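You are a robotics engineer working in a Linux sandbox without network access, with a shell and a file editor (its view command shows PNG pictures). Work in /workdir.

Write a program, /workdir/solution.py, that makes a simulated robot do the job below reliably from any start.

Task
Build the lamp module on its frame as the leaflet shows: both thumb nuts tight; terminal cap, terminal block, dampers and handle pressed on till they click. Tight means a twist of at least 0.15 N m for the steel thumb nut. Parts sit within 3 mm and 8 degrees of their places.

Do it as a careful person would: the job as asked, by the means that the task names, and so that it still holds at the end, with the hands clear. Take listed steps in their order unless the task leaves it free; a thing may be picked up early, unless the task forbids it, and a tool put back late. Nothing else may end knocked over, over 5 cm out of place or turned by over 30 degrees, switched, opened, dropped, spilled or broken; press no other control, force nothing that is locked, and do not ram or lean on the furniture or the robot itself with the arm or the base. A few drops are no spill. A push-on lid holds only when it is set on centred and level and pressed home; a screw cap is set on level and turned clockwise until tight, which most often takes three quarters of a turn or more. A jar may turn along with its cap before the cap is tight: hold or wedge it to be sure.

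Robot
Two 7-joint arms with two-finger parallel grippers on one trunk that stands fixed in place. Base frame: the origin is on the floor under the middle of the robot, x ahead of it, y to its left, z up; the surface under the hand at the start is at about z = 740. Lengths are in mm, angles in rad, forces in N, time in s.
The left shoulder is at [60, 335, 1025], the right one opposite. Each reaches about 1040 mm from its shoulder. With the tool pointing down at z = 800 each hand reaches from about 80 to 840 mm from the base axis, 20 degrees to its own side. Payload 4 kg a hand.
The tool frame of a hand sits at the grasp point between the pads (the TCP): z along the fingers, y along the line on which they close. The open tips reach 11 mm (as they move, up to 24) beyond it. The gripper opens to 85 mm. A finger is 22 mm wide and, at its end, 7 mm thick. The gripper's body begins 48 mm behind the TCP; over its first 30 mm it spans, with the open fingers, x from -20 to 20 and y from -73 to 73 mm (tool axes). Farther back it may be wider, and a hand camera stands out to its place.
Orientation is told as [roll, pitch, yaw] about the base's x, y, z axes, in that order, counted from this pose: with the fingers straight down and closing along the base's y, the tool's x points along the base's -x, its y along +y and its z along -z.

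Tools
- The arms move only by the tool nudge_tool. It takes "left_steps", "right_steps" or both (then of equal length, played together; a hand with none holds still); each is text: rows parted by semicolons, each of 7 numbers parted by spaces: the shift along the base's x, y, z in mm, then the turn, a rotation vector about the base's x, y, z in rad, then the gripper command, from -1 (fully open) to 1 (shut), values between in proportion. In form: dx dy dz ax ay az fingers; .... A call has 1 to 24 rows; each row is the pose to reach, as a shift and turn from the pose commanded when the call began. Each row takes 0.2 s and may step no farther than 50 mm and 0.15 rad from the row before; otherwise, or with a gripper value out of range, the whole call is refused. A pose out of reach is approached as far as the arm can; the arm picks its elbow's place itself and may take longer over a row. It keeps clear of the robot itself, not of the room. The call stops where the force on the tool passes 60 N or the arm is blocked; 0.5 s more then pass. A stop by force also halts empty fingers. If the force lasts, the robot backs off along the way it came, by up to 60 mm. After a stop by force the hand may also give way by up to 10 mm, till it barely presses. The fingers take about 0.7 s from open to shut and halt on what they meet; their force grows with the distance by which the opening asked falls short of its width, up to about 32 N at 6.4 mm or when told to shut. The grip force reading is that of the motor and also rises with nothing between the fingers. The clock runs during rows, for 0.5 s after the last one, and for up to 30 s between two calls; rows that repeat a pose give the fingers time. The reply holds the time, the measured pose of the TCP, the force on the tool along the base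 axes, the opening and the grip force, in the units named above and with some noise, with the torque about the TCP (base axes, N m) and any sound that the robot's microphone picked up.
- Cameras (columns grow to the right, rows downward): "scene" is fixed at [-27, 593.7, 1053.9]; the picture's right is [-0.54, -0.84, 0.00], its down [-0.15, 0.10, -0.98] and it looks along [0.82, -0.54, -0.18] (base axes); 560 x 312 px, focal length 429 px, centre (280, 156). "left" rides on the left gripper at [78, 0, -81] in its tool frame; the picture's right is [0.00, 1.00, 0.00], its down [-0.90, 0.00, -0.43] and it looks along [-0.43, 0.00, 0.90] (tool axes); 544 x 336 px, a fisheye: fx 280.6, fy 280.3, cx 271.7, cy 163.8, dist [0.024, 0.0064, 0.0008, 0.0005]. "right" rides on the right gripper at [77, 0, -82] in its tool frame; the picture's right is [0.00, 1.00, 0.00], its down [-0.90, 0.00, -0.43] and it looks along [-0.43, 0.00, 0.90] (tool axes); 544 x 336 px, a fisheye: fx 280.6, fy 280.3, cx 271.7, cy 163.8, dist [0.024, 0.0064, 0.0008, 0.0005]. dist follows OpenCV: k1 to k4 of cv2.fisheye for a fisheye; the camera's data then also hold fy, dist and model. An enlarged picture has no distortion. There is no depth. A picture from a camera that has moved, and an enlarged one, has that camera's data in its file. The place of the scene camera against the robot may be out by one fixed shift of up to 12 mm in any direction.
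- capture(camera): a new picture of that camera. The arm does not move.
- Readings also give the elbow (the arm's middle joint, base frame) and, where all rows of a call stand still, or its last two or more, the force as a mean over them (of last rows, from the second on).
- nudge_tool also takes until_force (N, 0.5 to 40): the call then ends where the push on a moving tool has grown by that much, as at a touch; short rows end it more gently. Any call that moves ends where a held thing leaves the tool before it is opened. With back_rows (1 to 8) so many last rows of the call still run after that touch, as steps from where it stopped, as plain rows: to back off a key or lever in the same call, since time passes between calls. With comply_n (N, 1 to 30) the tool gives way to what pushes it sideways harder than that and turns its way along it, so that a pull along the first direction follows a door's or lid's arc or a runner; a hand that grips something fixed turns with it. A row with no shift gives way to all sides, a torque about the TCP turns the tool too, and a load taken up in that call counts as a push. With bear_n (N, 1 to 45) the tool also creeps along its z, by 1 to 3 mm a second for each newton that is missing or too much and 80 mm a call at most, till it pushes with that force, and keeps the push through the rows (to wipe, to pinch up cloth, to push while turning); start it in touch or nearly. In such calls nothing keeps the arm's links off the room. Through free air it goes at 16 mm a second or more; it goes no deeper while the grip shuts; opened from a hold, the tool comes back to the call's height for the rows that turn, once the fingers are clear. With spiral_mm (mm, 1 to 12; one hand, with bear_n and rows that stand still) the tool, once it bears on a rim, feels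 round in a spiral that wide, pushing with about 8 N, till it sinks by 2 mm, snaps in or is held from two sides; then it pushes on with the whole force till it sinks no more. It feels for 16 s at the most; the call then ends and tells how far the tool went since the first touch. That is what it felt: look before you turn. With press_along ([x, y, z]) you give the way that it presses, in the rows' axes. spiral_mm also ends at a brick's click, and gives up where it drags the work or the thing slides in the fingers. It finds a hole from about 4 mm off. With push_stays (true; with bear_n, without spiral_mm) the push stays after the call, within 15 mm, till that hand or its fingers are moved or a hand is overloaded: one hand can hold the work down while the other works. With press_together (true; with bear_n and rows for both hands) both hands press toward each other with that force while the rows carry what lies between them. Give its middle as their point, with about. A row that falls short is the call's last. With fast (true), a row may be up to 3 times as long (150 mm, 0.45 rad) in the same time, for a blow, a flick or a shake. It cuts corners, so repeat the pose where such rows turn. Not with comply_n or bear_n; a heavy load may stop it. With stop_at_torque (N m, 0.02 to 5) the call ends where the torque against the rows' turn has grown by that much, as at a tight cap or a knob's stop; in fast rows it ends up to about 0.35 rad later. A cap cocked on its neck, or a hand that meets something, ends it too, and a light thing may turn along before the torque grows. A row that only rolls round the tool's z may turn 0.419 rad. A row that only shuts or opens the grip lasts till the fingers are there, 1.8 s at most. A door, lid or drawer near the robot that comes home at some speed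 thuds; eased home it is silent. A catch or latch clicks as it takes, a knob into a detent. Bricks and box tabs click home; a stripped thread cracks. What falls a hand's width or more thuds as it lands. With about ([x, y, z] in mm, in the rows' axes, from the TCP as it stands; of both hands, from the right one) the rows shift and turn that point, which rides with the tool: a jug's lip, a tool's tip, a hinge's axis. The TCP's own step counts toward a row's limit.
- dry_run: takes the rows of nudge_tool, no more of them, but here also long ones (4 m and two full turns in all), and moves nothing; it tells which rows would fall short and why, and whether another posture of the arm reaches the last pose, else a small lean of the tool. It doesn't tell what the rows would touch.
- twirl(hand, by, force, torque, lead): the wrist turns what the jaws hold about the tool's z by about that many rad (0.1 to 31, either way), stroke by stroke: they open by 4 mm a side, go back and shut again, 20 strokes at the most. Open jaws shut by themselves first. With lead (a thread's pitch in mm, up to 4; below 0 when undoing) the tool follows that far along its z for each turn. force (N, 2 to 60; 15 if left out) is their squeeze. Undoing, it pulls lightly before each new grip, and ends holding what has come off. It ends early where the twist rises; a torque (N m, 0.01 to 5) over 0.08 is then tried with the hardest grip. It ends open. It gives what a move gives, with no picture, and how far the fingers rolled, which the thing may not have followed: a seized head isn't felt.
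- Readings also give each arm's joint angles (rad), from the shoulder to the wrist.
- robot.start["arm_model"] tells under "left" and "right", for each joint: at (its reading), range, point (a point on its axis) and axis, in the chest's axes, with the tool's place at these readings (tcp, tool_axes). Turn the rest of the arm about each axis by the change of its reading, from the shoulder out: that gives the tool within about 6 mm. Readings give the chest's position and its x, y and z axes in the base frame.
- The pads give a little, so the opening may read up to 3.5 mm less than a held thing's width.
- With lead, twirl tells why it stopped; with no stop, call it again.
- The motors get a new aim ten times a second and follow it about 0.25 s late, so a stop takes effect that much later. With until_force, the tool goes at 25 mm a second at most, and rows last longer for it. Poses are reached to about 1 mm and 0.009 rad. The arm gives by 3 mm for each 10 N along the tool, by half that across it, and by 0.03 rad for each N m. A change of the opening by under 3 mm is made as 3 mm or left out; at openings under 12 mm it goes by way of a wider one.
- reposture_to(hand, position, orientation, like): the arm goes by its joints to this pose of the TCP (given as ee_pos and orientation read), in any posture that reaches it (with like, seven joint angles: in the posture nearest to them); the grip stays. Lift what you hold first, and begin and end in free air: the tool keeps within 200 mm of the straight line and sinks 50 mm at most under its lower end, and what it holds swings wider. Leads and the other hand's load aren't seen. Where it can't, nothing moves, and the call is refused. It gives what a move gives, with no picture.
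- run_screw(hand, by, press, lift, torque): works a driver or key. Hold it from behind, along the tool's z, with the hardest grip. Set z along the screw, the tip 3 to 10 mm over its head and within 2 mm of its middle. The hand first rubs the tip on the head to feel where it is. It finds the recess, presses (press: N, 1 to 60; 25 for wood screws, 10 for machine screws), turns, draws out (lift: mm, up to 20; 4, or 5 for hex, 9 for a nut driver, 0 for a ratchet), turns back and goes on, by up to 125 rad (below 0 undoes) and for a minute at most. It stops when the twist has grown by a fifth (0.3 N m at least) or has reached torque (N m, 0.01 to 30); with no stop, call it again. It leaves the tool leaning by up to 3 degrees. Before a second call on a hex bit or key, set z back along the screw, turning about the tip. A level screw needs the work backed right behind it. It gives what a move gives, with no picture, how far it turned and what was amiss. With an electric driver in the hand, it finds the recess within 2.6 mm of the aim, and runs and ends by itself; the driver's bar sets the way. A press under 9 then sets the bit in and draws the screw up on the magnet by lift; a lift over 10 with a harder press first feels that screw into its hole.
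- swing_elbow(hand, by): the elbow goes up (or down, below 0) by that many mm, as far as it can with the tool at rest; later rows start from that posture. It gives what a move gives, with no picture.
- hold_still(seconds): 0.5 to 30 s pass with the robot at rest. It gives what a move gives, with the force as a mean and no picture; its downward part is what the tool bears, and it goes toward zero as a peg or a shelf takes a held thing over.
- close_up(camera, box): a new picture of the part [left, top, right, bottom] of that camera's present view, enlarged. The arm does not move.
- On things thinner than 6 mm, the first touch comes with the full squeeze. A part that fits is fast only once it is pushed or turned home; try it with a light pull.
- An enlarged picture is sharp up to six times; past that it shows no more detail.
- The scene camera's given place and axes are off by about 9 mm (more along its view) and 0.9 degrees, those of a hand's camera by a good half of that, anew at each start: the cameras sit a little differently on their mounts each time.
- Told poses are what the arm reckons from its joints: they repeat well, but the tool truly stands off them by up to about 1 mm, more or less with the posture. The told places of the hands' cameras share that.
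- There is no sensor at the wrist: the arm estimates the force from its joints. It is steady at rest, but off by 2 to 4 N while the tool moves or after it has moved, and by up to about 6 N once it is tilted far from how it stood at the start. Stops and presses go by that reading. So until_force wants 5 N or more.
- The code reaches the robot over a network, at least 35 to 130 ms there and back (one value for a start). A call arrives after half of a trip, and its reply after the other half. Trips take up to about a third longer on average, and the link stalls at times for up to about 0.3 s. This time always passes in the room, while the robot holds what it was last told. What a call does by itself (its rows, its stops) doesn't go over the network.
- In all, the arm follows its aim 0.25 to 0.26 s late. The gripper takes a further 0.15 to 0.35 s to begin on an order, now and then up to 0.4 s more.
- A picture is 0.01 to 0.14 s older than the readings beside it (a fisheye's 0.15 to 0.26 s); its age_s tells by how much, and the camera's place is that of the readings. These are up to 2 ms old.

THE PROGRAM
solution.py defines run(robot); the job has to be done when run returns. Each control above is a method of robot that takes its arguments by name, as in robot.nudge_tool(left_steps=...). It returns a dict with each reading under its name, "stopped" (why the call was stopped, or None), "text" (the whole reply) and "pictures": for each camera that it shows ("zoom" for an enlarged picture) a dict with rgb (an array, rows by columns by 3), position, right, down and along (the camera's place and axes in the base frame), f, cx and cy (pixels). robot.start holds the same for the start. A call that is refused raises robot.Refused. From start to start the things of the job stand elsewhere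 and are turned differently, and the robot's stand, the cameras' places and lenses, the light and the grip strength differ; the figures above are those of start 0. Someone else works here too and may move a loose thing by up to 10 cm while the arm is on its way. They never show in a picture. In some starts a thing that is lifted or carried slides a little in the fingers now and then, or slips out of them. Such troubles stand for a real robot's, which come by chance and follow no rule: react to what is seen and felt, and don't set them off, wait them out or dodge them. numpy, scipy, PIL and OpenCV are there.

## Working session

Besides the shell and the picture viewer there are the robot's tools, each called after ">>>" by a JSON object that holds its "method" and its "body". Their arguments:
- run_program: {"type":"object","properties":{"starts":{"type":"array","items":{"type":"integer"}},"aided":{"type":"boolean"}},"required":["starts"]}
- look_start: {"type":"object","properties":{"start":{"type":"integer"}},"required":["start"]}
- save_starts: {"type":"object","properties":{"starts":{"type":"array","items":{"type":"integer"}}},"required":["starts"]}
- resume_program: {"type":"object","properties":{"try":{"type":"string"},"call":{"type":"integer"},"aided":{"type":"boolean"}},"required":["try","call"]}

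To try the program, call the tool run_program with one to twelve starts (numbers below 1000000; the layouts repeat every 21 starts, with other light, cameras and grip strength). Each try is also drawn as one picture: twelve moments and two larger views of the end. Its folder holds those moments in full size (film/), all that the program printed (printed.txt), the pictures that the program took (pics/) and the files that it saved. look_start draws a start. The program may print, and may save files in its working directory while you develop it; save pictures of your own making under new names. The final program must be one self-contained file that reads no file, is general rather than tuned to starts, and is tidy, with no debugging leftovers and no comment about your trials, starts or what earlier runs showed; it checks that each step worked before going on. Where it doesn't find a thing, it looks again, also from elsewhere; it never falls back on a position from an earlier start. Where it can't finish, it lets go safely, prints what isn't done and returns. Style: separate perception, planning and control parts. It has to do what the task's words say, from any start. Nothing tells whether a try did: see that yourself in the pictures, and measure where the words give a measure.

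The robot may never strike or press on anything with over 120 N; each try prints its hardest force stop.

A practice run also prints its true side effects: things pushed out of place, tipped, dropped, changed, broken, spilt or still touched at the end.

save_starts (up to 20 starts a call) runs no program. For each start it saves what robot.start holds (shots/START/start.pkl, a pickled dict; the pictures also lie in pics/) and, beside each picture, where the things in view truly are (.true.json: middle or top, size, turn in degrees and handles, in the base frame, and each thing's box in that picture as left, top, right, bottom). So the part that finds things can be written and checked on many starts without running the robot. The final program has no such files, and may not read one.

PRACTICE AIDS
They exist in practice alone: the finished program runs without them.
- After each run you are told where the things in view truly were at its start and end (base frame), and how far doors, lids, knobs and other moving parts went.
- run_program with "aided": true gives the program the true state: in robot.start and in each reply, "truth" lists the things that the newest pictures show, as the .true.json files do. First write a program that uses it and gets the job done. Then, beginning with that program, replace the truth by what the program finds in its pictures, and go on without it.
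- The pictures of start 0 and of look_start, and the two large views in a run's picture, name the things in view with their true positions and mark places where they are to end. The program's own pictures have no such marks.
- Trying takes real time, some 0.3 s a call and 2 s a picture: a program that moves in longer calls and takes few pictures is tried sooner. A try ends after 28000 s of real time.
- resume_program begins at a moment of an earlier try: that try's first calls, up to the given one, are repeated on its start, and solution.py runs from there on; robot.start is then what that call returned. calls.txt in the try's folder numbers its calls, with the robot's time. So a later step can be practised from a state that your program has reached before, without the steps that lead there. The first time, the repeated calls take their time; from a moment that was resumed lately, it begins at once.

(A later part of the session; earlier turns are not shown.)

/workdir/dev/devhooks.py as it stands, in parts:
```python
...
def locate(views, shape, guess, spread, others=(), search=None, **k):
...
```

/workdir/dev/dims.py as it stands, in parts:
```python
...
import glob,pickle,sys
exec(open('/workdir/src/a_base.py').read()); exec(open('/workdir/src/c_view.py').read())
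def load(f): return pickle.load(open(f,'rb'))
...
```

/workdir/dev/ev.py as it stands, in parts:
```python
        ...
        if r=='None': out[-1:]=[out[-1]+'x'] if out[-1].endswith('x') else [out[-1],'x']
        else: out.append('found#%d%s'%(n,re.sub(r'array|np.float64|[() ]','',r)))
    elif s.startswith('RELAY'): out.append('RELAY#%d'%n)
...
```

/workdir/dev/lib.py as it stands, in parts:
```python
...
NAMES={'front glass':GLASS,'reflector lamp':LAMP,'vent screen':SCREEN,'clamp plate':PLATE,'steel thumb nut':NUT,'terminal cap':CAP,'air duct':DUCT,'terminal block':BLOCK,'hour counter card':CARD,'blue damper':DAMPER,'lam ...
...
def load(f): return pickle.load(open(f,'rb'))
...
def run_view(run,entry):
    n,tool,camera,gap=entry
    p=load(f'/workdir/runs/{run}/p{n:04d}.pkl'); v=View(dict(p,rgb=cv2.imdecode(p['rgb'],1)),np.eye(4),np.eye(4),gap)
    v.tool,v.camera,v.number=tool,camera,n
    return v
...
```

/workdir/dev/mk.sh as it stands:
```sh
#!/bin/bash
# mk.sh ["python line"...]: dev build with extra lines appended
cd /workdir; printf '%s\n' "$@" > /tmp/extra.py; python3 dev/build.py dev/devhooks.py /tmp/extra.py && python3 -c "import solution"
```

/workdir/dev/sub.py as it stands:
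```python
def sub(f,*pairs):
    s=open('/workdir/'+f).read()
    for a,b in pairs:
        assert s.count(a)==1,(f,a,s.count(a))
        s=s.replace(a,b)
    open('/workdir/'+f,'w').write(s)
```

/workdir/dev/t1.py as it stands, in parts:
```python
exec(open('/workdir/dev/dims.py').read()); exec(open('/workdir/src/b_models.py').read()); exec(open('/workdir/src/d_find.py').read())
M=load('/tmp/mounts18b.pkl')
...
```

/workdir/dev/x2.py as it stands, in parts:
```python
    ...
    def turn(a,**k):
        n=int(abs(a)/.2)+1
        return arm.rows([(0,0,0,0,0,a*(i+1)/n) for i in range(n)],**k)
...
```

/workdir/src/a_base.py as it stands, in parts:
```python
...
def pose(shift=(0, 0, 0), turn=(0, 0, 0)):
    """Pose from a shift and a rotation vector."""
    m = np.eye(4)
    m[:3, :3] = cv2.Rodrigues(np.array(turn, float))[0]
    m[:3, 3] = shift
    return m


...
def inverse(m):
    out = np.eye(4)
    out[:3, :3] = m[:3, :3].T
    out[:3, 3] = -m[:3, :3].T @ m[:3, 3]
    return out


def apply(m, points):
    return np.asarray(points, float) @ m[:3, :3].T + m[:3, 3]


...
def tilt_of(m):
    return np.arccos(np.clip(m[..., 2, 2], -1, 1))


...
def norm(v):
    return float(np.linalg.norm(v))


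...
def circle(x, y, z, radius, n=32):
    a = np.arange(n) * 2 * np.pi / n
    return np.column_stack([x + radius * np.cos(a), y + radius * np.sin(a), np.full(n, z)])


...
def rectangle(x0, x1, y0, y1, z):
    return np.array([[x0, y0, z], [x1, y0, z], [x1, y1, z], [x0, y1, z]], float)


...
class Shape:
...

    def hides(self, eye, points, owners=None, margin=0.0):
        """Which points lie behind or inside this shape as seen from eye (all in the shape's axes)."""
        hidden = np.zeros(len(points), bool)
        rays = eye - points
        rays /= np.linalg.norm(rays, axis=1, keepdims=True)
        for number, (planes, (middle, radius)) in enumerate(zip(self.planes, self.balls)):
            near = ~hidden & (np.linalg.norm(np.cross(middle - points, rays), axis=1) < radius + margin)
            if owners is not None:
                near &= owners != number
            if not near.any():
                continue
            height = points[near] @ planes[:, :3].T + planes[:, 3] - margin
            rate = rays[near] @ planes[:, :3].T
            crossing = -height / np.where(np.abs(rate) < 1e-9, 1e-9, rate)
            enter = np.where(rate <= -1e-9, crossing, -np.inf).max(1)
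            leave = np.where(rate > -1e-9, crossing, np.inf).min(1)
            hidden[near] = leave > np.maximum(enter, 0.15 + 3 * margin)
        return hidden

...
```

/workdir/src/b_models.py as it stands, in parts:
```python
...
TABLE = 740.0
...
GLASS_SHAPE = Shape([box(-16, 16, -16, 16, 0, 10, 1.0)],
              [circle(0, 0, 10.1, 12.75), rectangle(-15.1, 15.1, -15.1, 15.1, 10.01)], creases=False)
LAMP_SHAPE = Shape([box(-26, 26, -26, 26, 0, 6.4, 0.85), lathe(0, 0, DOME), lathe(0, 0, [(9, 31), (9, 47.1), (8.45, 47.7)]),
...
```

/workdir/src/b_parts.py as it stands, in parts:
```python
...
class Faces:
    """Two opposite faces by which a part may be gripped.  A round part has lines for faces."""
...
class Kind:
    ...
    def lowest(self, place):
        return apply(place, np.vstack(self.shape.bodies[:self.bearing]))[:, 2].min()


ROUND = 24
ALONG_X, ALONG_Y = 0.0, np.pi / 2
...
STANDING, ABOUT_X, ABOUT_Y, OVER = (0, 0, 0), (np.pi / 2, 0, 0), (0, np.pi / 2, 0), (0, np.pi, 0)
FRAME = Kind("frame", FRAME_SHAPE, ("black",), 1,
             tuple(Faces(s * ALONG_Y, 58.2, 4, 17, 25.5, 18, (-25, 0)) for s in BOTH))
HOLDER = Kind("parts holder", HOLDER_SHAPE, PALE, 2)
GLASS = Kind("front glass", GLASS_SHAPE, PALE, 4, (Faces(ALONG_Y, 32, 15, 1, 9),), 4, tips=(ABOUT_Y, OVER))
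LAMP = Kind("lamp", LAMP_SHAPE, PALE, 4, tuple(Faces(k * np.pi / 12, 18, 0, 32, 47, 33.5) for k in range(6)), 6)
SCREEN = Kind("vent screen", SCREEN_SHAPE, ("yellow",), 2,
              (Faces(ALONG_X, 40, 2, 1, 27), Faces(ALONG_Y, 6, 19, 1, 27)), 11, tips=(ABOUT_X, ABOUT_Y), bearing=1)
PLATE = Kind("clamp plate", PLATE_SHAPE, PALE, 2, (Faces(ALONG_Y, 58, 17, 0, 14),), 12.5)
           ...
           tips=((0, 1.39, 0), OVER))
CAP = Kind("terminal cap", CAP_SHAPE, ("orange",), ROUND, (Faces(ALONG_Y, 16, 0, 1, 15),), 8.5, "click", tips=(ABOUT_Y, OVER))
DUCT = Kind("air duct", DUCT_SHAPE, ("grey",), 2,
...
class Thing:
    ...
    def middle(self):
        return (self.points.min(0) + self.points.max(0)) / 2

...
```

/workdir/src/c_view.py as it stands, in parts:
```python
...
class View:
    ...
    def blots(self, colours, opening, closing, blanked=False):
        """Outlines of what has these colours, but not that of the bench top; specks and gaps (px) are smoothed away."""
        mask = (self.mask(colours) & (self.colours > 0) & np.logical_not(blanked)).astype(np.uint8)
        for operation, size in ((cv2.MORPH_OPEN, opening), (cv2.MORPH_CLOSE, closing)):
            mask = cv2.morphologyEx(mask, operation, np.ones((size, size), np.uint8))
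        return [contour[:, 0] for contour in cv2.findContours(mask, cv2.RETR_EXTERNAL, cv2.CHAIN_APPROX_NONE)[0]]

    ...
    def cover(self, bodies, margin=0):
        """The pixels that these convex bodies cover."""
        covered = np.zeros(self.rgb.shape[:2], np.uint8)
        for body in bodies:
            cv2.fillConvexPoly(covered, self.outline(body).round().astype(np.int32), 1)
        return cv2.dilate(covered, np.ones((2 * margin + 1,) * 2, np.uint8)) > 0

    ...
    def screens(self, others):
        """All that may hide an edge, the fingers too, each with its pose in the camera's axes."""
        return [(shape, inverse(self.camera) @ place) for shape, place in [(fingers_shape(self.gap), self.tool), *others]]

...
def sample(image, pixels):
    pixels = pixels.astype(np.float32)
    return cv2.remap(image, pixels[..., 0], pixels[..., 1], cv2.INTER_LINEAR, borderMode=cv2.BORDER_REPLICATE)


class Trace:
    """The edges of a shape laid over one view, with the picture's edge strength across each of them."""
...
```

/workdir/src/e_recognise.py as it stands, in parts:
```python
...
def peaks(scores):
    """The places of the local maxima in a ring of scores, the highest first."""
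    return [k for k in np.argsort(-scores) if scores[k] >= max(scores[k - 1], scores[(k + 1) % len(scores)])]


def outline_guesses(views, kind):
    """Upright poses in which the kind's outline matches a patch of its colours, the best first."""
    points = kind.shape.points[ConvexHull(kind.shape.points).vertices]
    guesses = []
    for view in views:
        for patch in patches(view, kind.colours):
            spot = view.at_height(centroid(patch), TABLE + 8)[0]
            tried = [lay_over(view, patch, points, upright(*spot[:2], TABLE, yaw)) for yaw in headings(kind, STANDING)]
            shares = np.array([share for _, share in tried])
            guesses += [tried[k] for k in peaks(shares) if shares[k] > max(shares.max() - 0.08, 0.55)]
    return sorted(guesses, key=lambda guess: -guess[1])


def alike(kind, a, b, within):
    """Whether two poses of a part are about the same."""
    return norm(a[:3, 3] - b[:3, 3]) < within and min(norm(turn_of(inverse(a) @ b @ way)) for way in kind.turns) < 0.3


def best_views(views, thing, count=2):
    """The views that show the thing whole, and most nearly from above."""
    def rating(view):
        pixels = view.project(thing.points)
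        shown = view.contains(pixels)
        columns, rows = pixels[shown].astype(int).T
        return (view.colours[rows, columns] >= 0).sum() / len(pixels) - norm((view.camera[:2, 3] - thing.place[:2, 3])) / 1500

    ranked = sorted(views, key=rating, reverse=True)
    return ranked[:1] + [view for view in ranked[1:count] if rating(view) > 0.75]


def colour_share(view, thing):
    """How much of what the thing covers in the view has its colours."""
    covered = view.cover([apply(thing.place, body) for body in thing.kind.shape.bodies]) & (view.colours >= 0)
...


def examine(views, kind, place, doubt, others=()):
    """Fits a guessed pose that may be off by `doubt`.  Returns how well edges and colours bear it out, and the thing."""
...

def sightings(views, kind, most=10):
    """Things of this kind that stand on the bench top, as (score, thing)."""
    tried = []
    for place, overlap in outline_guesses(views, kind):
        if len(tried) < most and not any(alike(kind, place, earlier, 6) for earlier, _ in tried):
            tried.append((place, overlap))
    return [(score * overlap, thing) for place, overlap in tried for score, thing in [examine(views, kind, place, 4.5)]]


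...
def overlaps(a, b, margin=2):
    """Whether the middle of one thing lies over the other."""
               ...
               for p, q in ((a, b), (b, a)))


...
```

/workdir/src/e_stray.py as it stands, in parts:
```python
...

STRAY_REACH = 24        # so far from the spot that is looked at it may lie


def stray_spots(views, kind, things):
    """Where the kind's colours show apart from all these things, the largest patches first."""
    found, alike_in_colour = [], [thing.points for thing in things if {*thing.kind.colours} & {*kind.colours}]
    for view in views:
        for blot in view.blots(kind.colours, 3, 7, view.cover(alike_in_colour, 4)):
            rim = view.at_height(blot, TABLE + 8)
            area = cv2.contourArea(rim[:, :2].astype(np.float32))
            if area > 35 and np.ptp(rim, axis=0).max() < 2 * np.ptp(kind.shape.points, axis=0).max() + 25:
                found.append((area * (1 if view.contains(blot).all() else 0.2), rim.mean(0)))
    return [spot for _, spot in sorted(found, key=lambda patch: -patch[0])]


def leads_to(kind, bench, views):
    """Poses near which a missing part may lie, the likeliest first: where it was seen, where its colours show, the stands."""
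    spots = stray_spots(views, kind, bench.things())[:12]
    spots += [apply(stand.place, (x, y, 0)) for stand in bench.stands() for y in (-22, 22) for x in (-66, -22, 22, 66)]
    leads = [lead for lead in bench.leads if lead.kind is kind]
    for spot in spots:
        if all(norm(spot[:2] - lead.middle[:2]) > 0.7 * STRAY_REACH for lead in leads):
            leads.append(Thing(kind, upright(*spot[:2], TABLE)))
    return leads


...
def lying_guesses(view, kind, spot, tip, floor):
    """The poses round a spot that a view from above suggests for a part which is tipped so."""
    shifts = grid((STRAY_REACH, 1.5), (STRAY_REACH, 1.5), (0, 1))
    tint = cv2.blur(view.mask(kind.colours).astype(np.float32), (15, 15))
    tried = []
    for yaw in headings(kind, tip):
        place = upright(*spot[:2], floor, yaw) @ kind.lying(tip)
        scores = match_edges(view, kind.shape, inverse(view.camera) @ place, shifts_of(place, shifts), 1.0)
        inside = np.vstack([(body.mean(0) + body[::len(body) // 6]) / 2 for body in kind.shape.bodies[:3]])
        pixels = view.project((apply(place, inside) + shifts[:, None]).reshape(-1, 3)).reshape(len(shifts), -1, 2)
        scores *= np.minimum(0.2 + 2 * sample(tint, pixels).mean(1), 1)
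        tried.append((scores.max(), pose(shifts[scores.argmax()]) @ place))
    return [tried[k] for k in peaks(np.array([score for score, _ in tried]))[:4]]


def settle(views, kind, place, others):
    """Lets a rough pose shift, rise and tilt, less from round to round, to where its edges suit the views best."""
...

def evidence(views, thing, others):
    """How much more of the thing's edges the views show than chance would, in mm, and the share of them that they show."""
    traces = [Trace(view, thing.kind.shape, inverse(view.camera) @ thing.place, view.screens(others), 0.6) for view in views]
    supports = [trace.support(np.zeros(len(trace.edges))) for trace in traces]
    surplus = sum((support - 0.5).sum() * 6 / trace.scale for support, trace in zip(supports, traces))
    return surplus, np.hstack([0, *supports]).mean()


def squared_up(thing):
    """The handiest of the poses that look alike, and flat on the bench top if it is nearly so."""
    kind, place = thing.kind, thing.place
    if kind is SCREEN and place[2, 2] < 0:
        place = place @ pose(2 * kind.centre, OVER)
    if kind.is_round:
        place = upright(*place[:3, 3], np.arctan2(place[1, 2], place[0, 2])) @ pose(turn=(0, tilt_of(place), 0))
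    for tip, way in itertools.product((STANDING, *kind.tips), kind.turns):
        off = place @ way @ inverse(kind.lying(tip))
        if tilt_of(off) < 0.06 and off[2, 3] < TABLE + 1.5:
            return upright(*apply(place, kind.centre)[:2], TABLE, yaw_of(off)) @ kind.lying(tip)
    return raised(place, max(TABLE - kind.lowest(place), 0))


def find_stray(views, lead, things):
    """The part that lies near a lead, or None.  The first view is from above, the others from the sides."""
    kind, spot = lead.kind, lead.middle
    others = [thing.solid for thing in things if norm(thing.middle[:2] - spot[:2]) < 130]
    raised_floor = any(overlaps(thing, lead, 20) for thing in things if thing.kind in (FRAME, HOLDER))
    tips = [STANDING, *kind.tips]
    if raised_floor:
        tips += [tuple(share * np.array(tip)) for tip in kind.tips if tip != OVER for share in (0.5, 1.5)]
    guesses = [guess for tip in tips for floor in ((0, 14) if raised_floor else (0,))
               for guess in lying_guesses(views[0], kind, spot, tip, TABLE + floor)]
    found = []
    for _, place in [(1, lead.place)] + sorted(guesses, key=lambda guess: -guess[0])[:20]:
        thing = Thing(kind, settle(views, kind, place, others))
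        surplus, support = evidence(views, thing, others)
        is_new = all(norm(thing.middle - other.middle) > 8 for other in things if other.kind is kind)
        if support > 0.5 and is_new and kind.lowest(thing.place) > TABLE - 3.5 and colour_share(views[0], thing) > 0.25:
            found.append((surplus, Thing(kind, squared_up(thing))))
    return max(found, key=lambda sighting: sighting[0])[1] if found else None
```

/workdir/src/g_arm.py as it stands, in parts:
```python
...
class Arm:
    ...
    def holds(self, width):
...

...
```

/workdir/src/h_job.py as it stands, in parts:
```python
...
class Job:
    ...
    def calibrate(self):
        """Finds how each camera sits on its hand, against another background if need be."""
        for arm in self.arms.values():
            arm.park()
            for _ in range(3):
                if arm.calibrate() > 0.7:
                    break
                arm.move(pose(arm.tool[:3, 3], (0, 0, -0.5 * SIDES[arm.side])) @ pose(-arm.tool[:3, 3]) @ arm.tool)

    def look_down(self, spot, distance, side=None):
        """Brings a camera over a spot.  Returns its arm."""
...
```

View /tmp/m2.png

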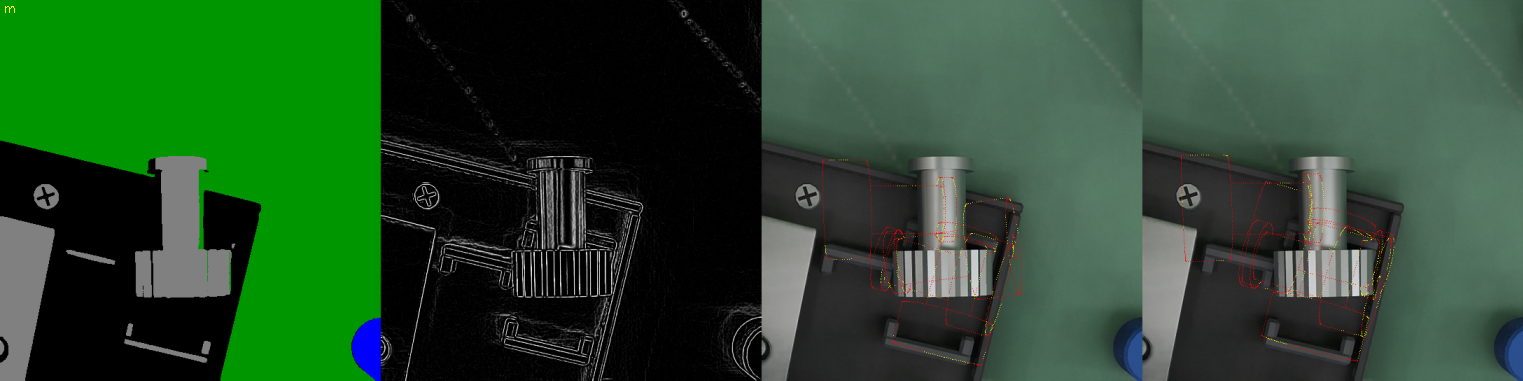

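```bash
cd /workdir; python3 - <<'E'
exec(open('dev/sub.py').read())
s=open('src/e_stray.py').read()
a=s.index('def evidence('); b=s.index('def squared_up'); c=s.index('def find_stray')
ev='''def is_possible(view, thing, things):
    """Whether a part may lie so: with its colours in the view, and not sunk into the bench top or the other things."""
    inner = apply(thing.place, np.vstack([(body + body.mean(0)) / 2 for body in thing.kind.shape.bodies]))
    return (thing.kind.lowest(thing.place) > TABLE - 3.5 and colour_share(view, thing) > 0.25
            and all(norm(thing.middle - other.middle) > 8 for other in things if other.kind is thing.kind)
            and not any(other.kind.shape.holds(apply(inverse(other.place), inner), 2) for other in things))


def evidence(views, thing, others):
    """How much more of the thing's edges the views show than chance would, in mm, and the share of them that they show.

    Each view may be off a little, as the arms don't quite agree.
    """
    shape, surplus, borne, count = thing.kind.shape, 0.0, 0.0, 1.0
    for view in views:
        place = locate([view], shape, thing.place, [0.8] * 3 + [0.01] * 3, others, about=pose(thing.middle), reach_mm=2.4)[0]
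        trace, whole = (Trace(view, shape, inverse(view.camera) @ place, screens, 0.6) for screens in (view.screens(others), ()))
        support = trace.support(np.zeros(len(trace.edges)))
        surplus += (support - 0.4).sum() * 6 / trace.scale
        borne, count = borne + support.sum(), count + max(len(support), 0.4 * len(whole.edges))
    return surplus, borne / count


def look_alikes(thing):
    """The part turned over about its centre in the ways that leave its outline much as it is."""
    kind, centre = thing.kind, pose(thing.kind.centre)
    size = np.ptp(kind.shape.points, axis=0)
    turns = [pose(turn=(angle, 0, 0)) for angle in np.arange(4) * np.pi / 2]
    return [Thing(kind, thing.place @ centre @ turn @ inverse(centre)) for turn in turns if norm(np.abs(turn[:3, :3]) @ size - size) < 2.5]


'''
fs='''def find_stray(views, lead, things):
    """The part that lies near a lead, or None.  The first view is from above, the others from the sides."""
    kind, spot = lead.kind, lead.middle
    things = [thing for thing in things if norm(thing.middle[:2] - spot[:2]) < 130]
    others = [thing.solid for thing in things]
    floors = {0} | {PERCHES.get(thing.kind, 0) for thing in things if overlaps(thing, lead, 20)}
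    tips = [STANDING, *kind.tips]
    if len(floors) > 1:
        tips += [tuple(share * np.array(tip)) for tip in kind.tips if tip != OVER for share in (0.5, 1.5)]
    guesses = [guess for tip in tips for floor in floors for guess in lying_guesses(views[0], kind, spot, tip, TABLE + floor)]
    settled = []
    for _, place in [(1, lead.place)] + sorted(guesses, key=lambda guess: -guess[0])[:20]:
        thing = Thing(kind, settle(views, kind, place, others))
        if is_possible(views[0], thing, things) and not any(alike(kind, thing.place, other.place, 1.5) for other in settled):
            settled.append(thing)

    def best(tried):
        return max(((*evidence(views, thing, others), thing) for thing in tried), key=lambda sighting: sighting[0])

    if not settled:
        return None
    _, support, thing = best(look_alikes(best(settled)[2]))
    return Thing(kind, squared_up(thing)) if support > 0.56 else None
'''
s=s[:a]+ev+s[b:c]+fs
open('src/e_stray.py','w').write(s)
sub('src/e_stray.py',("scores *= np.minimum(0.2 + 2 * sample(tint, pixels).mean(1), 1)","scores *= 0.1 + sample(tint, pixels).mean(1)"),
("STRAY_REACH = 24        # so far from the spot that is looked at it may lie\n","STRAY_REACH = 24        # so far from the spot that is looked at it may lie\nPERCHES = {FRAME: 14, HOLDER: 14, PLATE: 28}        # about so high it lies on these\n"),
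("    if kind is SCREEN and place[2, 2] < 0:","    if kind in (GLASS, SCREEN) and place[2, 2] < 0:"),
('''def stray_spots(views, kind, things):
    """Where the kind's colours show apart from all these things, the largest patches first."""
    found, alike_in_colour = [], [thing.points for thing in things if {*thing.kind.colours} & {*kind.colours}]
    for view in views:
        for blot in view.blots(kind.colours, 3, 7, view.cover(alike_in_colour, 4)):
''','''def stray_spots(views, kind, bench):
    """Where the kind's colours show apart from all that is known, the largest patches first."""
    known = [thing.points for thing in bench.things() if {*thing.kind.colours} & {*kind.colours}]
    known += bench.backdrop.bodies if bench.backdrop else []
    found = []
    for view in views:
        for blot in view.blots(kind.colours, 3, 7, view.cover(known, 4)):
'''),("stray_spots(views, kind, bench.things())[:12]","stray_spots(views, kind, bench)[:12]"))
sub('src/a_base.py',('''    def hides(self, eye''','''    def holds(self, points, depth):
        """Whether any of the points lies so deep inside this shape."""
        return any(((points @ planes[:, :3].T + planes[:, 3]).max(1) < -depth).any() for planes in self.planes)

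    def hides(self, eye'''))
sub('src/b_models.py',("""              [circle(0, 0, 10.1, 12.75), rectangle(-15.1, 15.1, -15.1, 15.1, 10.01)], creases=False)""",
"""                    [circle(0, 0, 10.1, 12.75), rectangle(-15.1, 15.1, -15.1, 15.1, 10.01),
                     circle(0, 0, -0.1, 12.75)[::-1], rectangle(-15.1, 15.1, -15.1, 15.1, -0.01)[::-1]], creases=False)"""))
sub('src/b_parts.py',("4, tips=(ABOUT_Y, OVER))\nLAMP","4, tips=(ABOUT_Y,))\nLAMP"))
E
cat > dev/s6.py <<'E'
# find_stray over the saved cases: s6.py part nparts [numbers]
exec(open('/workdir/dev/lib.py').read())
KINDS={k.name:k for k in [FRAME,HOLDER,*NAMES.values()]}
S=load('/tmp/strays_set.pkl'); part,parts=map(int,sys.argv[1:3]); rng=np.random.default_rng(0)
sel=[int(x) for x in sys.argv[3:]] or [i for i,s in enumerate(S) if (s['truth'] and s['d']<30) or s['found'] is not None or rng.random()<0.15]
ok=0;T=time.time()
for i in sel[part::parts]:
    s=S[i]; t=s['truth']; kind=KINDS[s['lead'][0]]; lead=Thing(kind,s['lead'][1]); things=[Thing(KINDS[n],p) for n,p in s['things']]
    th=find_stray([run_view(s['run'],e) for e in s['views']],lead,things)
    if th is None: good=not(t and s['d']<24)
    else:
        tilt=np.degrees(tilt_of(th.place)); tt=t and (min(t['tilt'],180-t['tilt']) if kind in (SCREEN,GLASS) else t['tilt'])
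        good=bool(t) and norm(th.middle[:2]-t['centre'][:2])<5 and abs(th.middle[2]-t['centre'][2])<6.5 and abs(tilt-tt)<12
    ok+=good
    if not good: print(i,kind.name,'d%.0f'%s['d'],t and (t['centre'],t['tilt']),'->',th and (th.middle.round().tolist(),round(tilt)),flush=True)
print('ok',ok,'of',len(sel[part::parts]),'%.0fs'%(time.time()-T))
E
(OMP_NUM_THREADS=1 python3 dev/s6.py 0 2 > /tmp/c0.txt 2>&1 & OMP_NUM_THREADS=1 python3 dev/s6.py 1 2 > /tmp/c1.txt 2>&1 &) ; sleep 570; cat /tmp/c0.txt /tmp/c1.txt
```

```text
44 thumb nut d6 ([644.0, 84.0, 784.0], 0) -> None
65 terminal block d447 None -> ([960.0, -57.0, 755.0], 96)
234 terminal cap d0 ([746.0, 153.0, 748.0], 0) -> None
19 thumb nut d3 ([644.0, 84.0, 784.0], 0) -> None
231 vent screen d999 None -> ([520.0, -5.0, 754.0], 0)
```

```bash
cd /workdir; sleep 200; cat /tmp/c0.txt /tmp/c1.txt; OMP_NUM_THREADS=1 python3 dev/s3.py 234 19 | sed 's/np.float64//g'
```

```text
44 thumb nut d6 ([644.0, 84.0, 784.0], 0) -> None
65 terminal block d447 None -> ([960.0, -57.0, 755.0], 96)
234 terminal cap d0 ([746.0, 153.0, 748.0], 0) -> None
250 handle d999 None -> ([575.0, -237.0, 760.0], 180)
282 thumb nut d2 ([580.0, 115.0, 755.0], 0) -> None
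304 damper d0 ([595.0, 176.0, 748.0], 0) -> ([616.0, 166.0, 747.0], 90)
ok 76 of 82 768s
19 thumb nut d3 ([644.0, 84.0, 784.0], 0) -> None
231 vent screen d999 None -> ([520.0, -5.0, 754.0], 0)
287 thumb nut d2 ([580.0, 115.0, 755.0], 0) -> None
303 damper d1 ([595.0, 176.0, 748.0], 0) -> ([616.0, 166.0, 747.0], 90)
305 damper d0 ([595.0, 176.0, 748.0], 0) -> ([616.0, 166.0, 747.0], 90)
ok 76 of 81 680s
234 terminal cap [746.0, 153.0, 748.0] 0 fit [745.6 153.3 748. ] 0.0 ev [190.72   0.92] per view [(0.93), (0.92), (0.92), (0.91)] colour [(0.1), (0.49), (0.95), (0.97)] low 740.0
19 thumb nut [644.0, 84.0, 784.0] 0 fit [665.9  97.5 788.1] 0.0 ev [154.53   0.6 ] per view [(0.56), (0.64), (0.7), (0.51), (0.57)] colour [(0.93), (0.76), (0.73), (0.63), (0.59)] low 773.0
```

View /tmp/m.png

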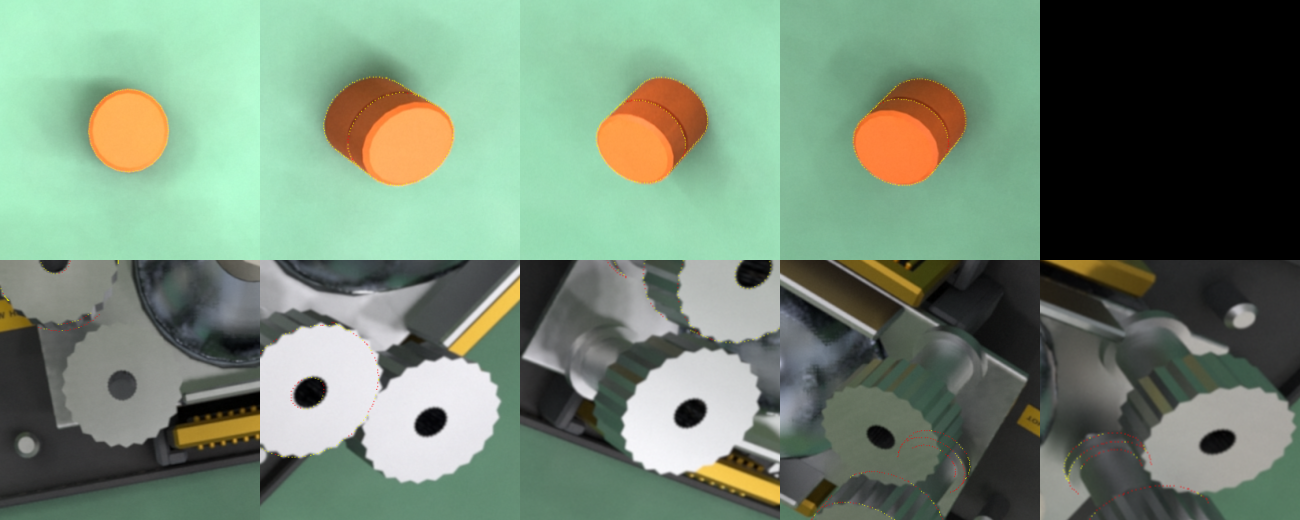

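```bash
cd /workdir; python3 - <<'E'
exec(open('dev/sub.py').read())
sub('src/e_stray.py',("""        tried.append((scores.max(), pose(shifts[scores.argmax()]) @ place))
    return [tried[k] for k in peaks(np.array([score for score, _ in tried]))[:4]]
""","""        for _ in range(3):
            best = scores.argmax()
            tried.append((scores[best], pose(shifts[best]) @ place))
            scores[np.linalg.norm(shifts - shifts[best], axis=1) < 8] = 0
    return distinct(kind, sorted(tried, key=lambda guess: -guess[0]), 8, 4)
"""),
("def is_possible(view, thing, things):","def is_possible(views, thing, things):"),
("with its colours in the view, and","with its colours in the views, and"),
("colour_share(view, thing) > 0.25","np.mean([colour_share(view, thing) for view in views]) > 0.25"),
("""    settled = []
    for _, place in [(1, lead.place)] + sorted(guesses, key=lambda guess: -guess[0])[:20]:
        thing = Thing(kind, settle(views, kind, place, others))
        if is_possible(views[0], thing, things) and not any(alike(kind, thing.place, other.place, 1.5) for other in settled):
            settled.append(thing)

    def best(tried):
        return max(((*evidence(views, thing, others), thing) for thing in tried), key=lambda sighting: sighting[0])

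    if not settled:
        return None
""","""    guesses = [(1, lead.place)] + sorted(guesses, key=lambda guess: -guess[0])[:20]
    guesses = distinct(kind, [(score, settle(views, kind, place, others)) for score, place in guesses], 1.5, 20)
    settled = [Thing(kind, place) for _, place in guesses if is_possible(views, Thing(kind, place), things)]
    if not settled:
        return None

    def best(tried):
        return max(((*evidence(views, thing, others), thing) for thing in tried), key=lambda sighting: sighting[0])

"""))
sub('src/e_recognise.py',("""            guesses += [tried[k] for k in peaks(shares) if shares[k] > max(shares.max() - 0.08, 0.55)]
    return sorted(guesses, key=lambda guess: -guess[1])
""","""            guesses += [tried[k][::-1] for k in peaks(shares) if shares[k] > max(shares.max() - 0.08, 0.55)]
    return sorted(guesses, key=lambda guess: -guess[0])
"""),
('''"""Upright poses in which the kind's outline matches a patch of its colours, the best first."""''','''"""Upright poses in which the kind's outline matches a patch of its colours, as (overlap, pose), the best first."""'''),
("""def best_views(""",'''def distinct(kind, guesses, within, most):
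    """The first of these (score, pose) that are not alike."""
    kept = []
    for score, place in guesses:
        if len(kept) < most and not any(alike(kind, place, earlier, within) for _, earlier in kept):
            kept.append((score, place))
    return kept


def best_views('''),
("""    tried = []
    for place, overlap in outline_guesses(views, kind):
        if len(tried) < most and not any(alike(kind, place, earlier, 6) for earlier, _ in tried):
            tried.append((place, overlap))
    return [(score * overlap, thing) for place, overlap in tried for score, thing in [examine(views, kind, place, 4.5)]]
""","""    return [(score * overlap, thing) for overlap, place in distinct(kind, outline_guesses(views, kind), 6, 10)
            for score, thing in [examine(views, kind, place, 4.5)]]
"""),("def sightings(views, kind, most=10):","def sightings(views, kind):"))
sub('src/b_parts.py',('CAP_SHAPE, ("orange",), ROUND, (Faces(ALONG_Y, 16, 0, 1, 15),), 8.5, "click", tips','CAP_SHAPE, ("orange", "yellow"), ROUND, (Faces(ALONG_Y, 16, 0, 1, 15),), 8.5, "click",\n           tips'))
E
cat dev/r1.py | head -30; (OMP_NUM_THREADS=1 python3 dev/s6.py 0 1 19 44 234 154 156 48 57 54 5 0 1 243 15 66 165 262 236 269 306 > /tmp/c0.txt 2>&1 & OMP_NUM_THREADS=1 python3 dev/r1.py > /tmp/c1.txt 2>&1; wait); cat /tmp/c0.txt; cut -c1-200 /tmp/c1.txt
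```

```text
exec(open('/workdir/dev/lib.py').read())
_choose=choose
def choose(found,kinds,taken=()):
    c=_choose(found,kinds,taken); LOG.extend((t.kind.name.split()[-1][:4],round(s,2)) for s,t in found if t in c and s<.7); return c
ims=[]
for n in map(int,sys.argv[1:]):
    views,things=survey_views(n); frame,holder,parts=layout(things); parts+=[(FRAME,frame),(HOLDER,holder)]
    t0=time.time(); LOG=[]; b=Bench(); K=[k for k,_ in STEPS]; b.recognise(views,K,False); miss=[k.name for k in b.missing(K)]; b.recognise(views,K,True); miss+=[k.name+'(2)' for k in b.missing(K)]
    err=[(round(min([norm(th.place[:2,3]-p[:2,3]) for k,p in parts if k is th.kind and alike(k,p,th.place,40)]+[99]),1),th.kind.name) for th in b.things()]
    feet=np.array([w[0,:2] for w in b.backdrop.bodies]).round()
    print(n,'%.0fs'%(time.time()-t0),miss,max(err),LOG,feet[[0,feet[:,0].argmin(),-1]].tolist(),flush=True)
44 thumb nut d6 ([644.0, 84.0, 784.0], 0) -> None
ok 18 of 19 175s
```

```bash
cd /workdir; (OMP_NUM_THREADS=1 python3 dev/r1.py 0 1 2 3 4 > /tmp/c0.txt 2>&1 & OMP_NUM_THREADS=1 python3 dev/r1.py 5 6 7 14 15 > /tmp/c1.txt 2>&1; wait); cat /tmp/c0.txt /tmp/c1.txt | sed 's/np.float64//g' | cut -c1-130; dev/mk.sh
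```

```text
0 4s [] (1.3, 'vent screen') [('scre', 0.61), ('duct', 0.54), ('card', 0.65)] [[969.0, -130.0], [878.0, 290.0], [887.0, 330.0]]
1 3s [] (1.0, 'thumb nut') [('scre', 0.66), ('duct', 0.57)] [[916.0, -170.0], [895.0, -150.0], [952.0, 290.0]]
2 4s [] (1.3, 'air duct') [('scre', 0.67), ('duct', 0.58), ('card', 0.68), ('nut', 0.68)] [[960.0, -230.0], [841.0, 150.0], [887.0
3 4s [] (1.2, 'lamp') [('scre', 0.69), ('duct', 0.59), ('card', 0.68), ('nut', 0.68)] [[981.0, -330.0], [855.0, -290.0], [983.0, 2
4 4s [] (1.2, 'damper') [('scre', 0.62), ('scre', 0.58), ('nut', 0.65)] [[910.0, -290.0], [833.0, 130.0], [1006.0, 250.0]]
5 4s [] (1.3, 'vent screen') [('duct', 0.58), ('card', 0.63)] [[918.0, -150.0], [887.0, 270.0], [887.0, 310.0]]
6 3s [] (1.7, 'air duct') [('scre', 0.67), ('scre', 0.69), ('duct', 0.67), ('bloc', 0.68)] [[981.0, -270.0], [864.0, 130.0], [989.
7 3s [] (1.4, 'terminal cap') [('scre', 0.62), ('scre', 0.63), ('duct', 0.63)] [[963.0, -150.0], [880.0, -90.0], [922.0, 330.0]]
14 3s [] (1.6, 'thumb nut') [('scre', 0.69), ('duct', 0.52), ('card', 0.69), ('nut', 0.66)] [[927.0, -150.0], [857.0, -90.0], [926
15 4s [] (1.4, 'thumb nut') [('scre', 0.69), ('duct', 0.54), ('card', 0.58), ('nut', 0.7)] [[925.0, -230.0], [840.0, 150.0], [918.
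2259 lines
```

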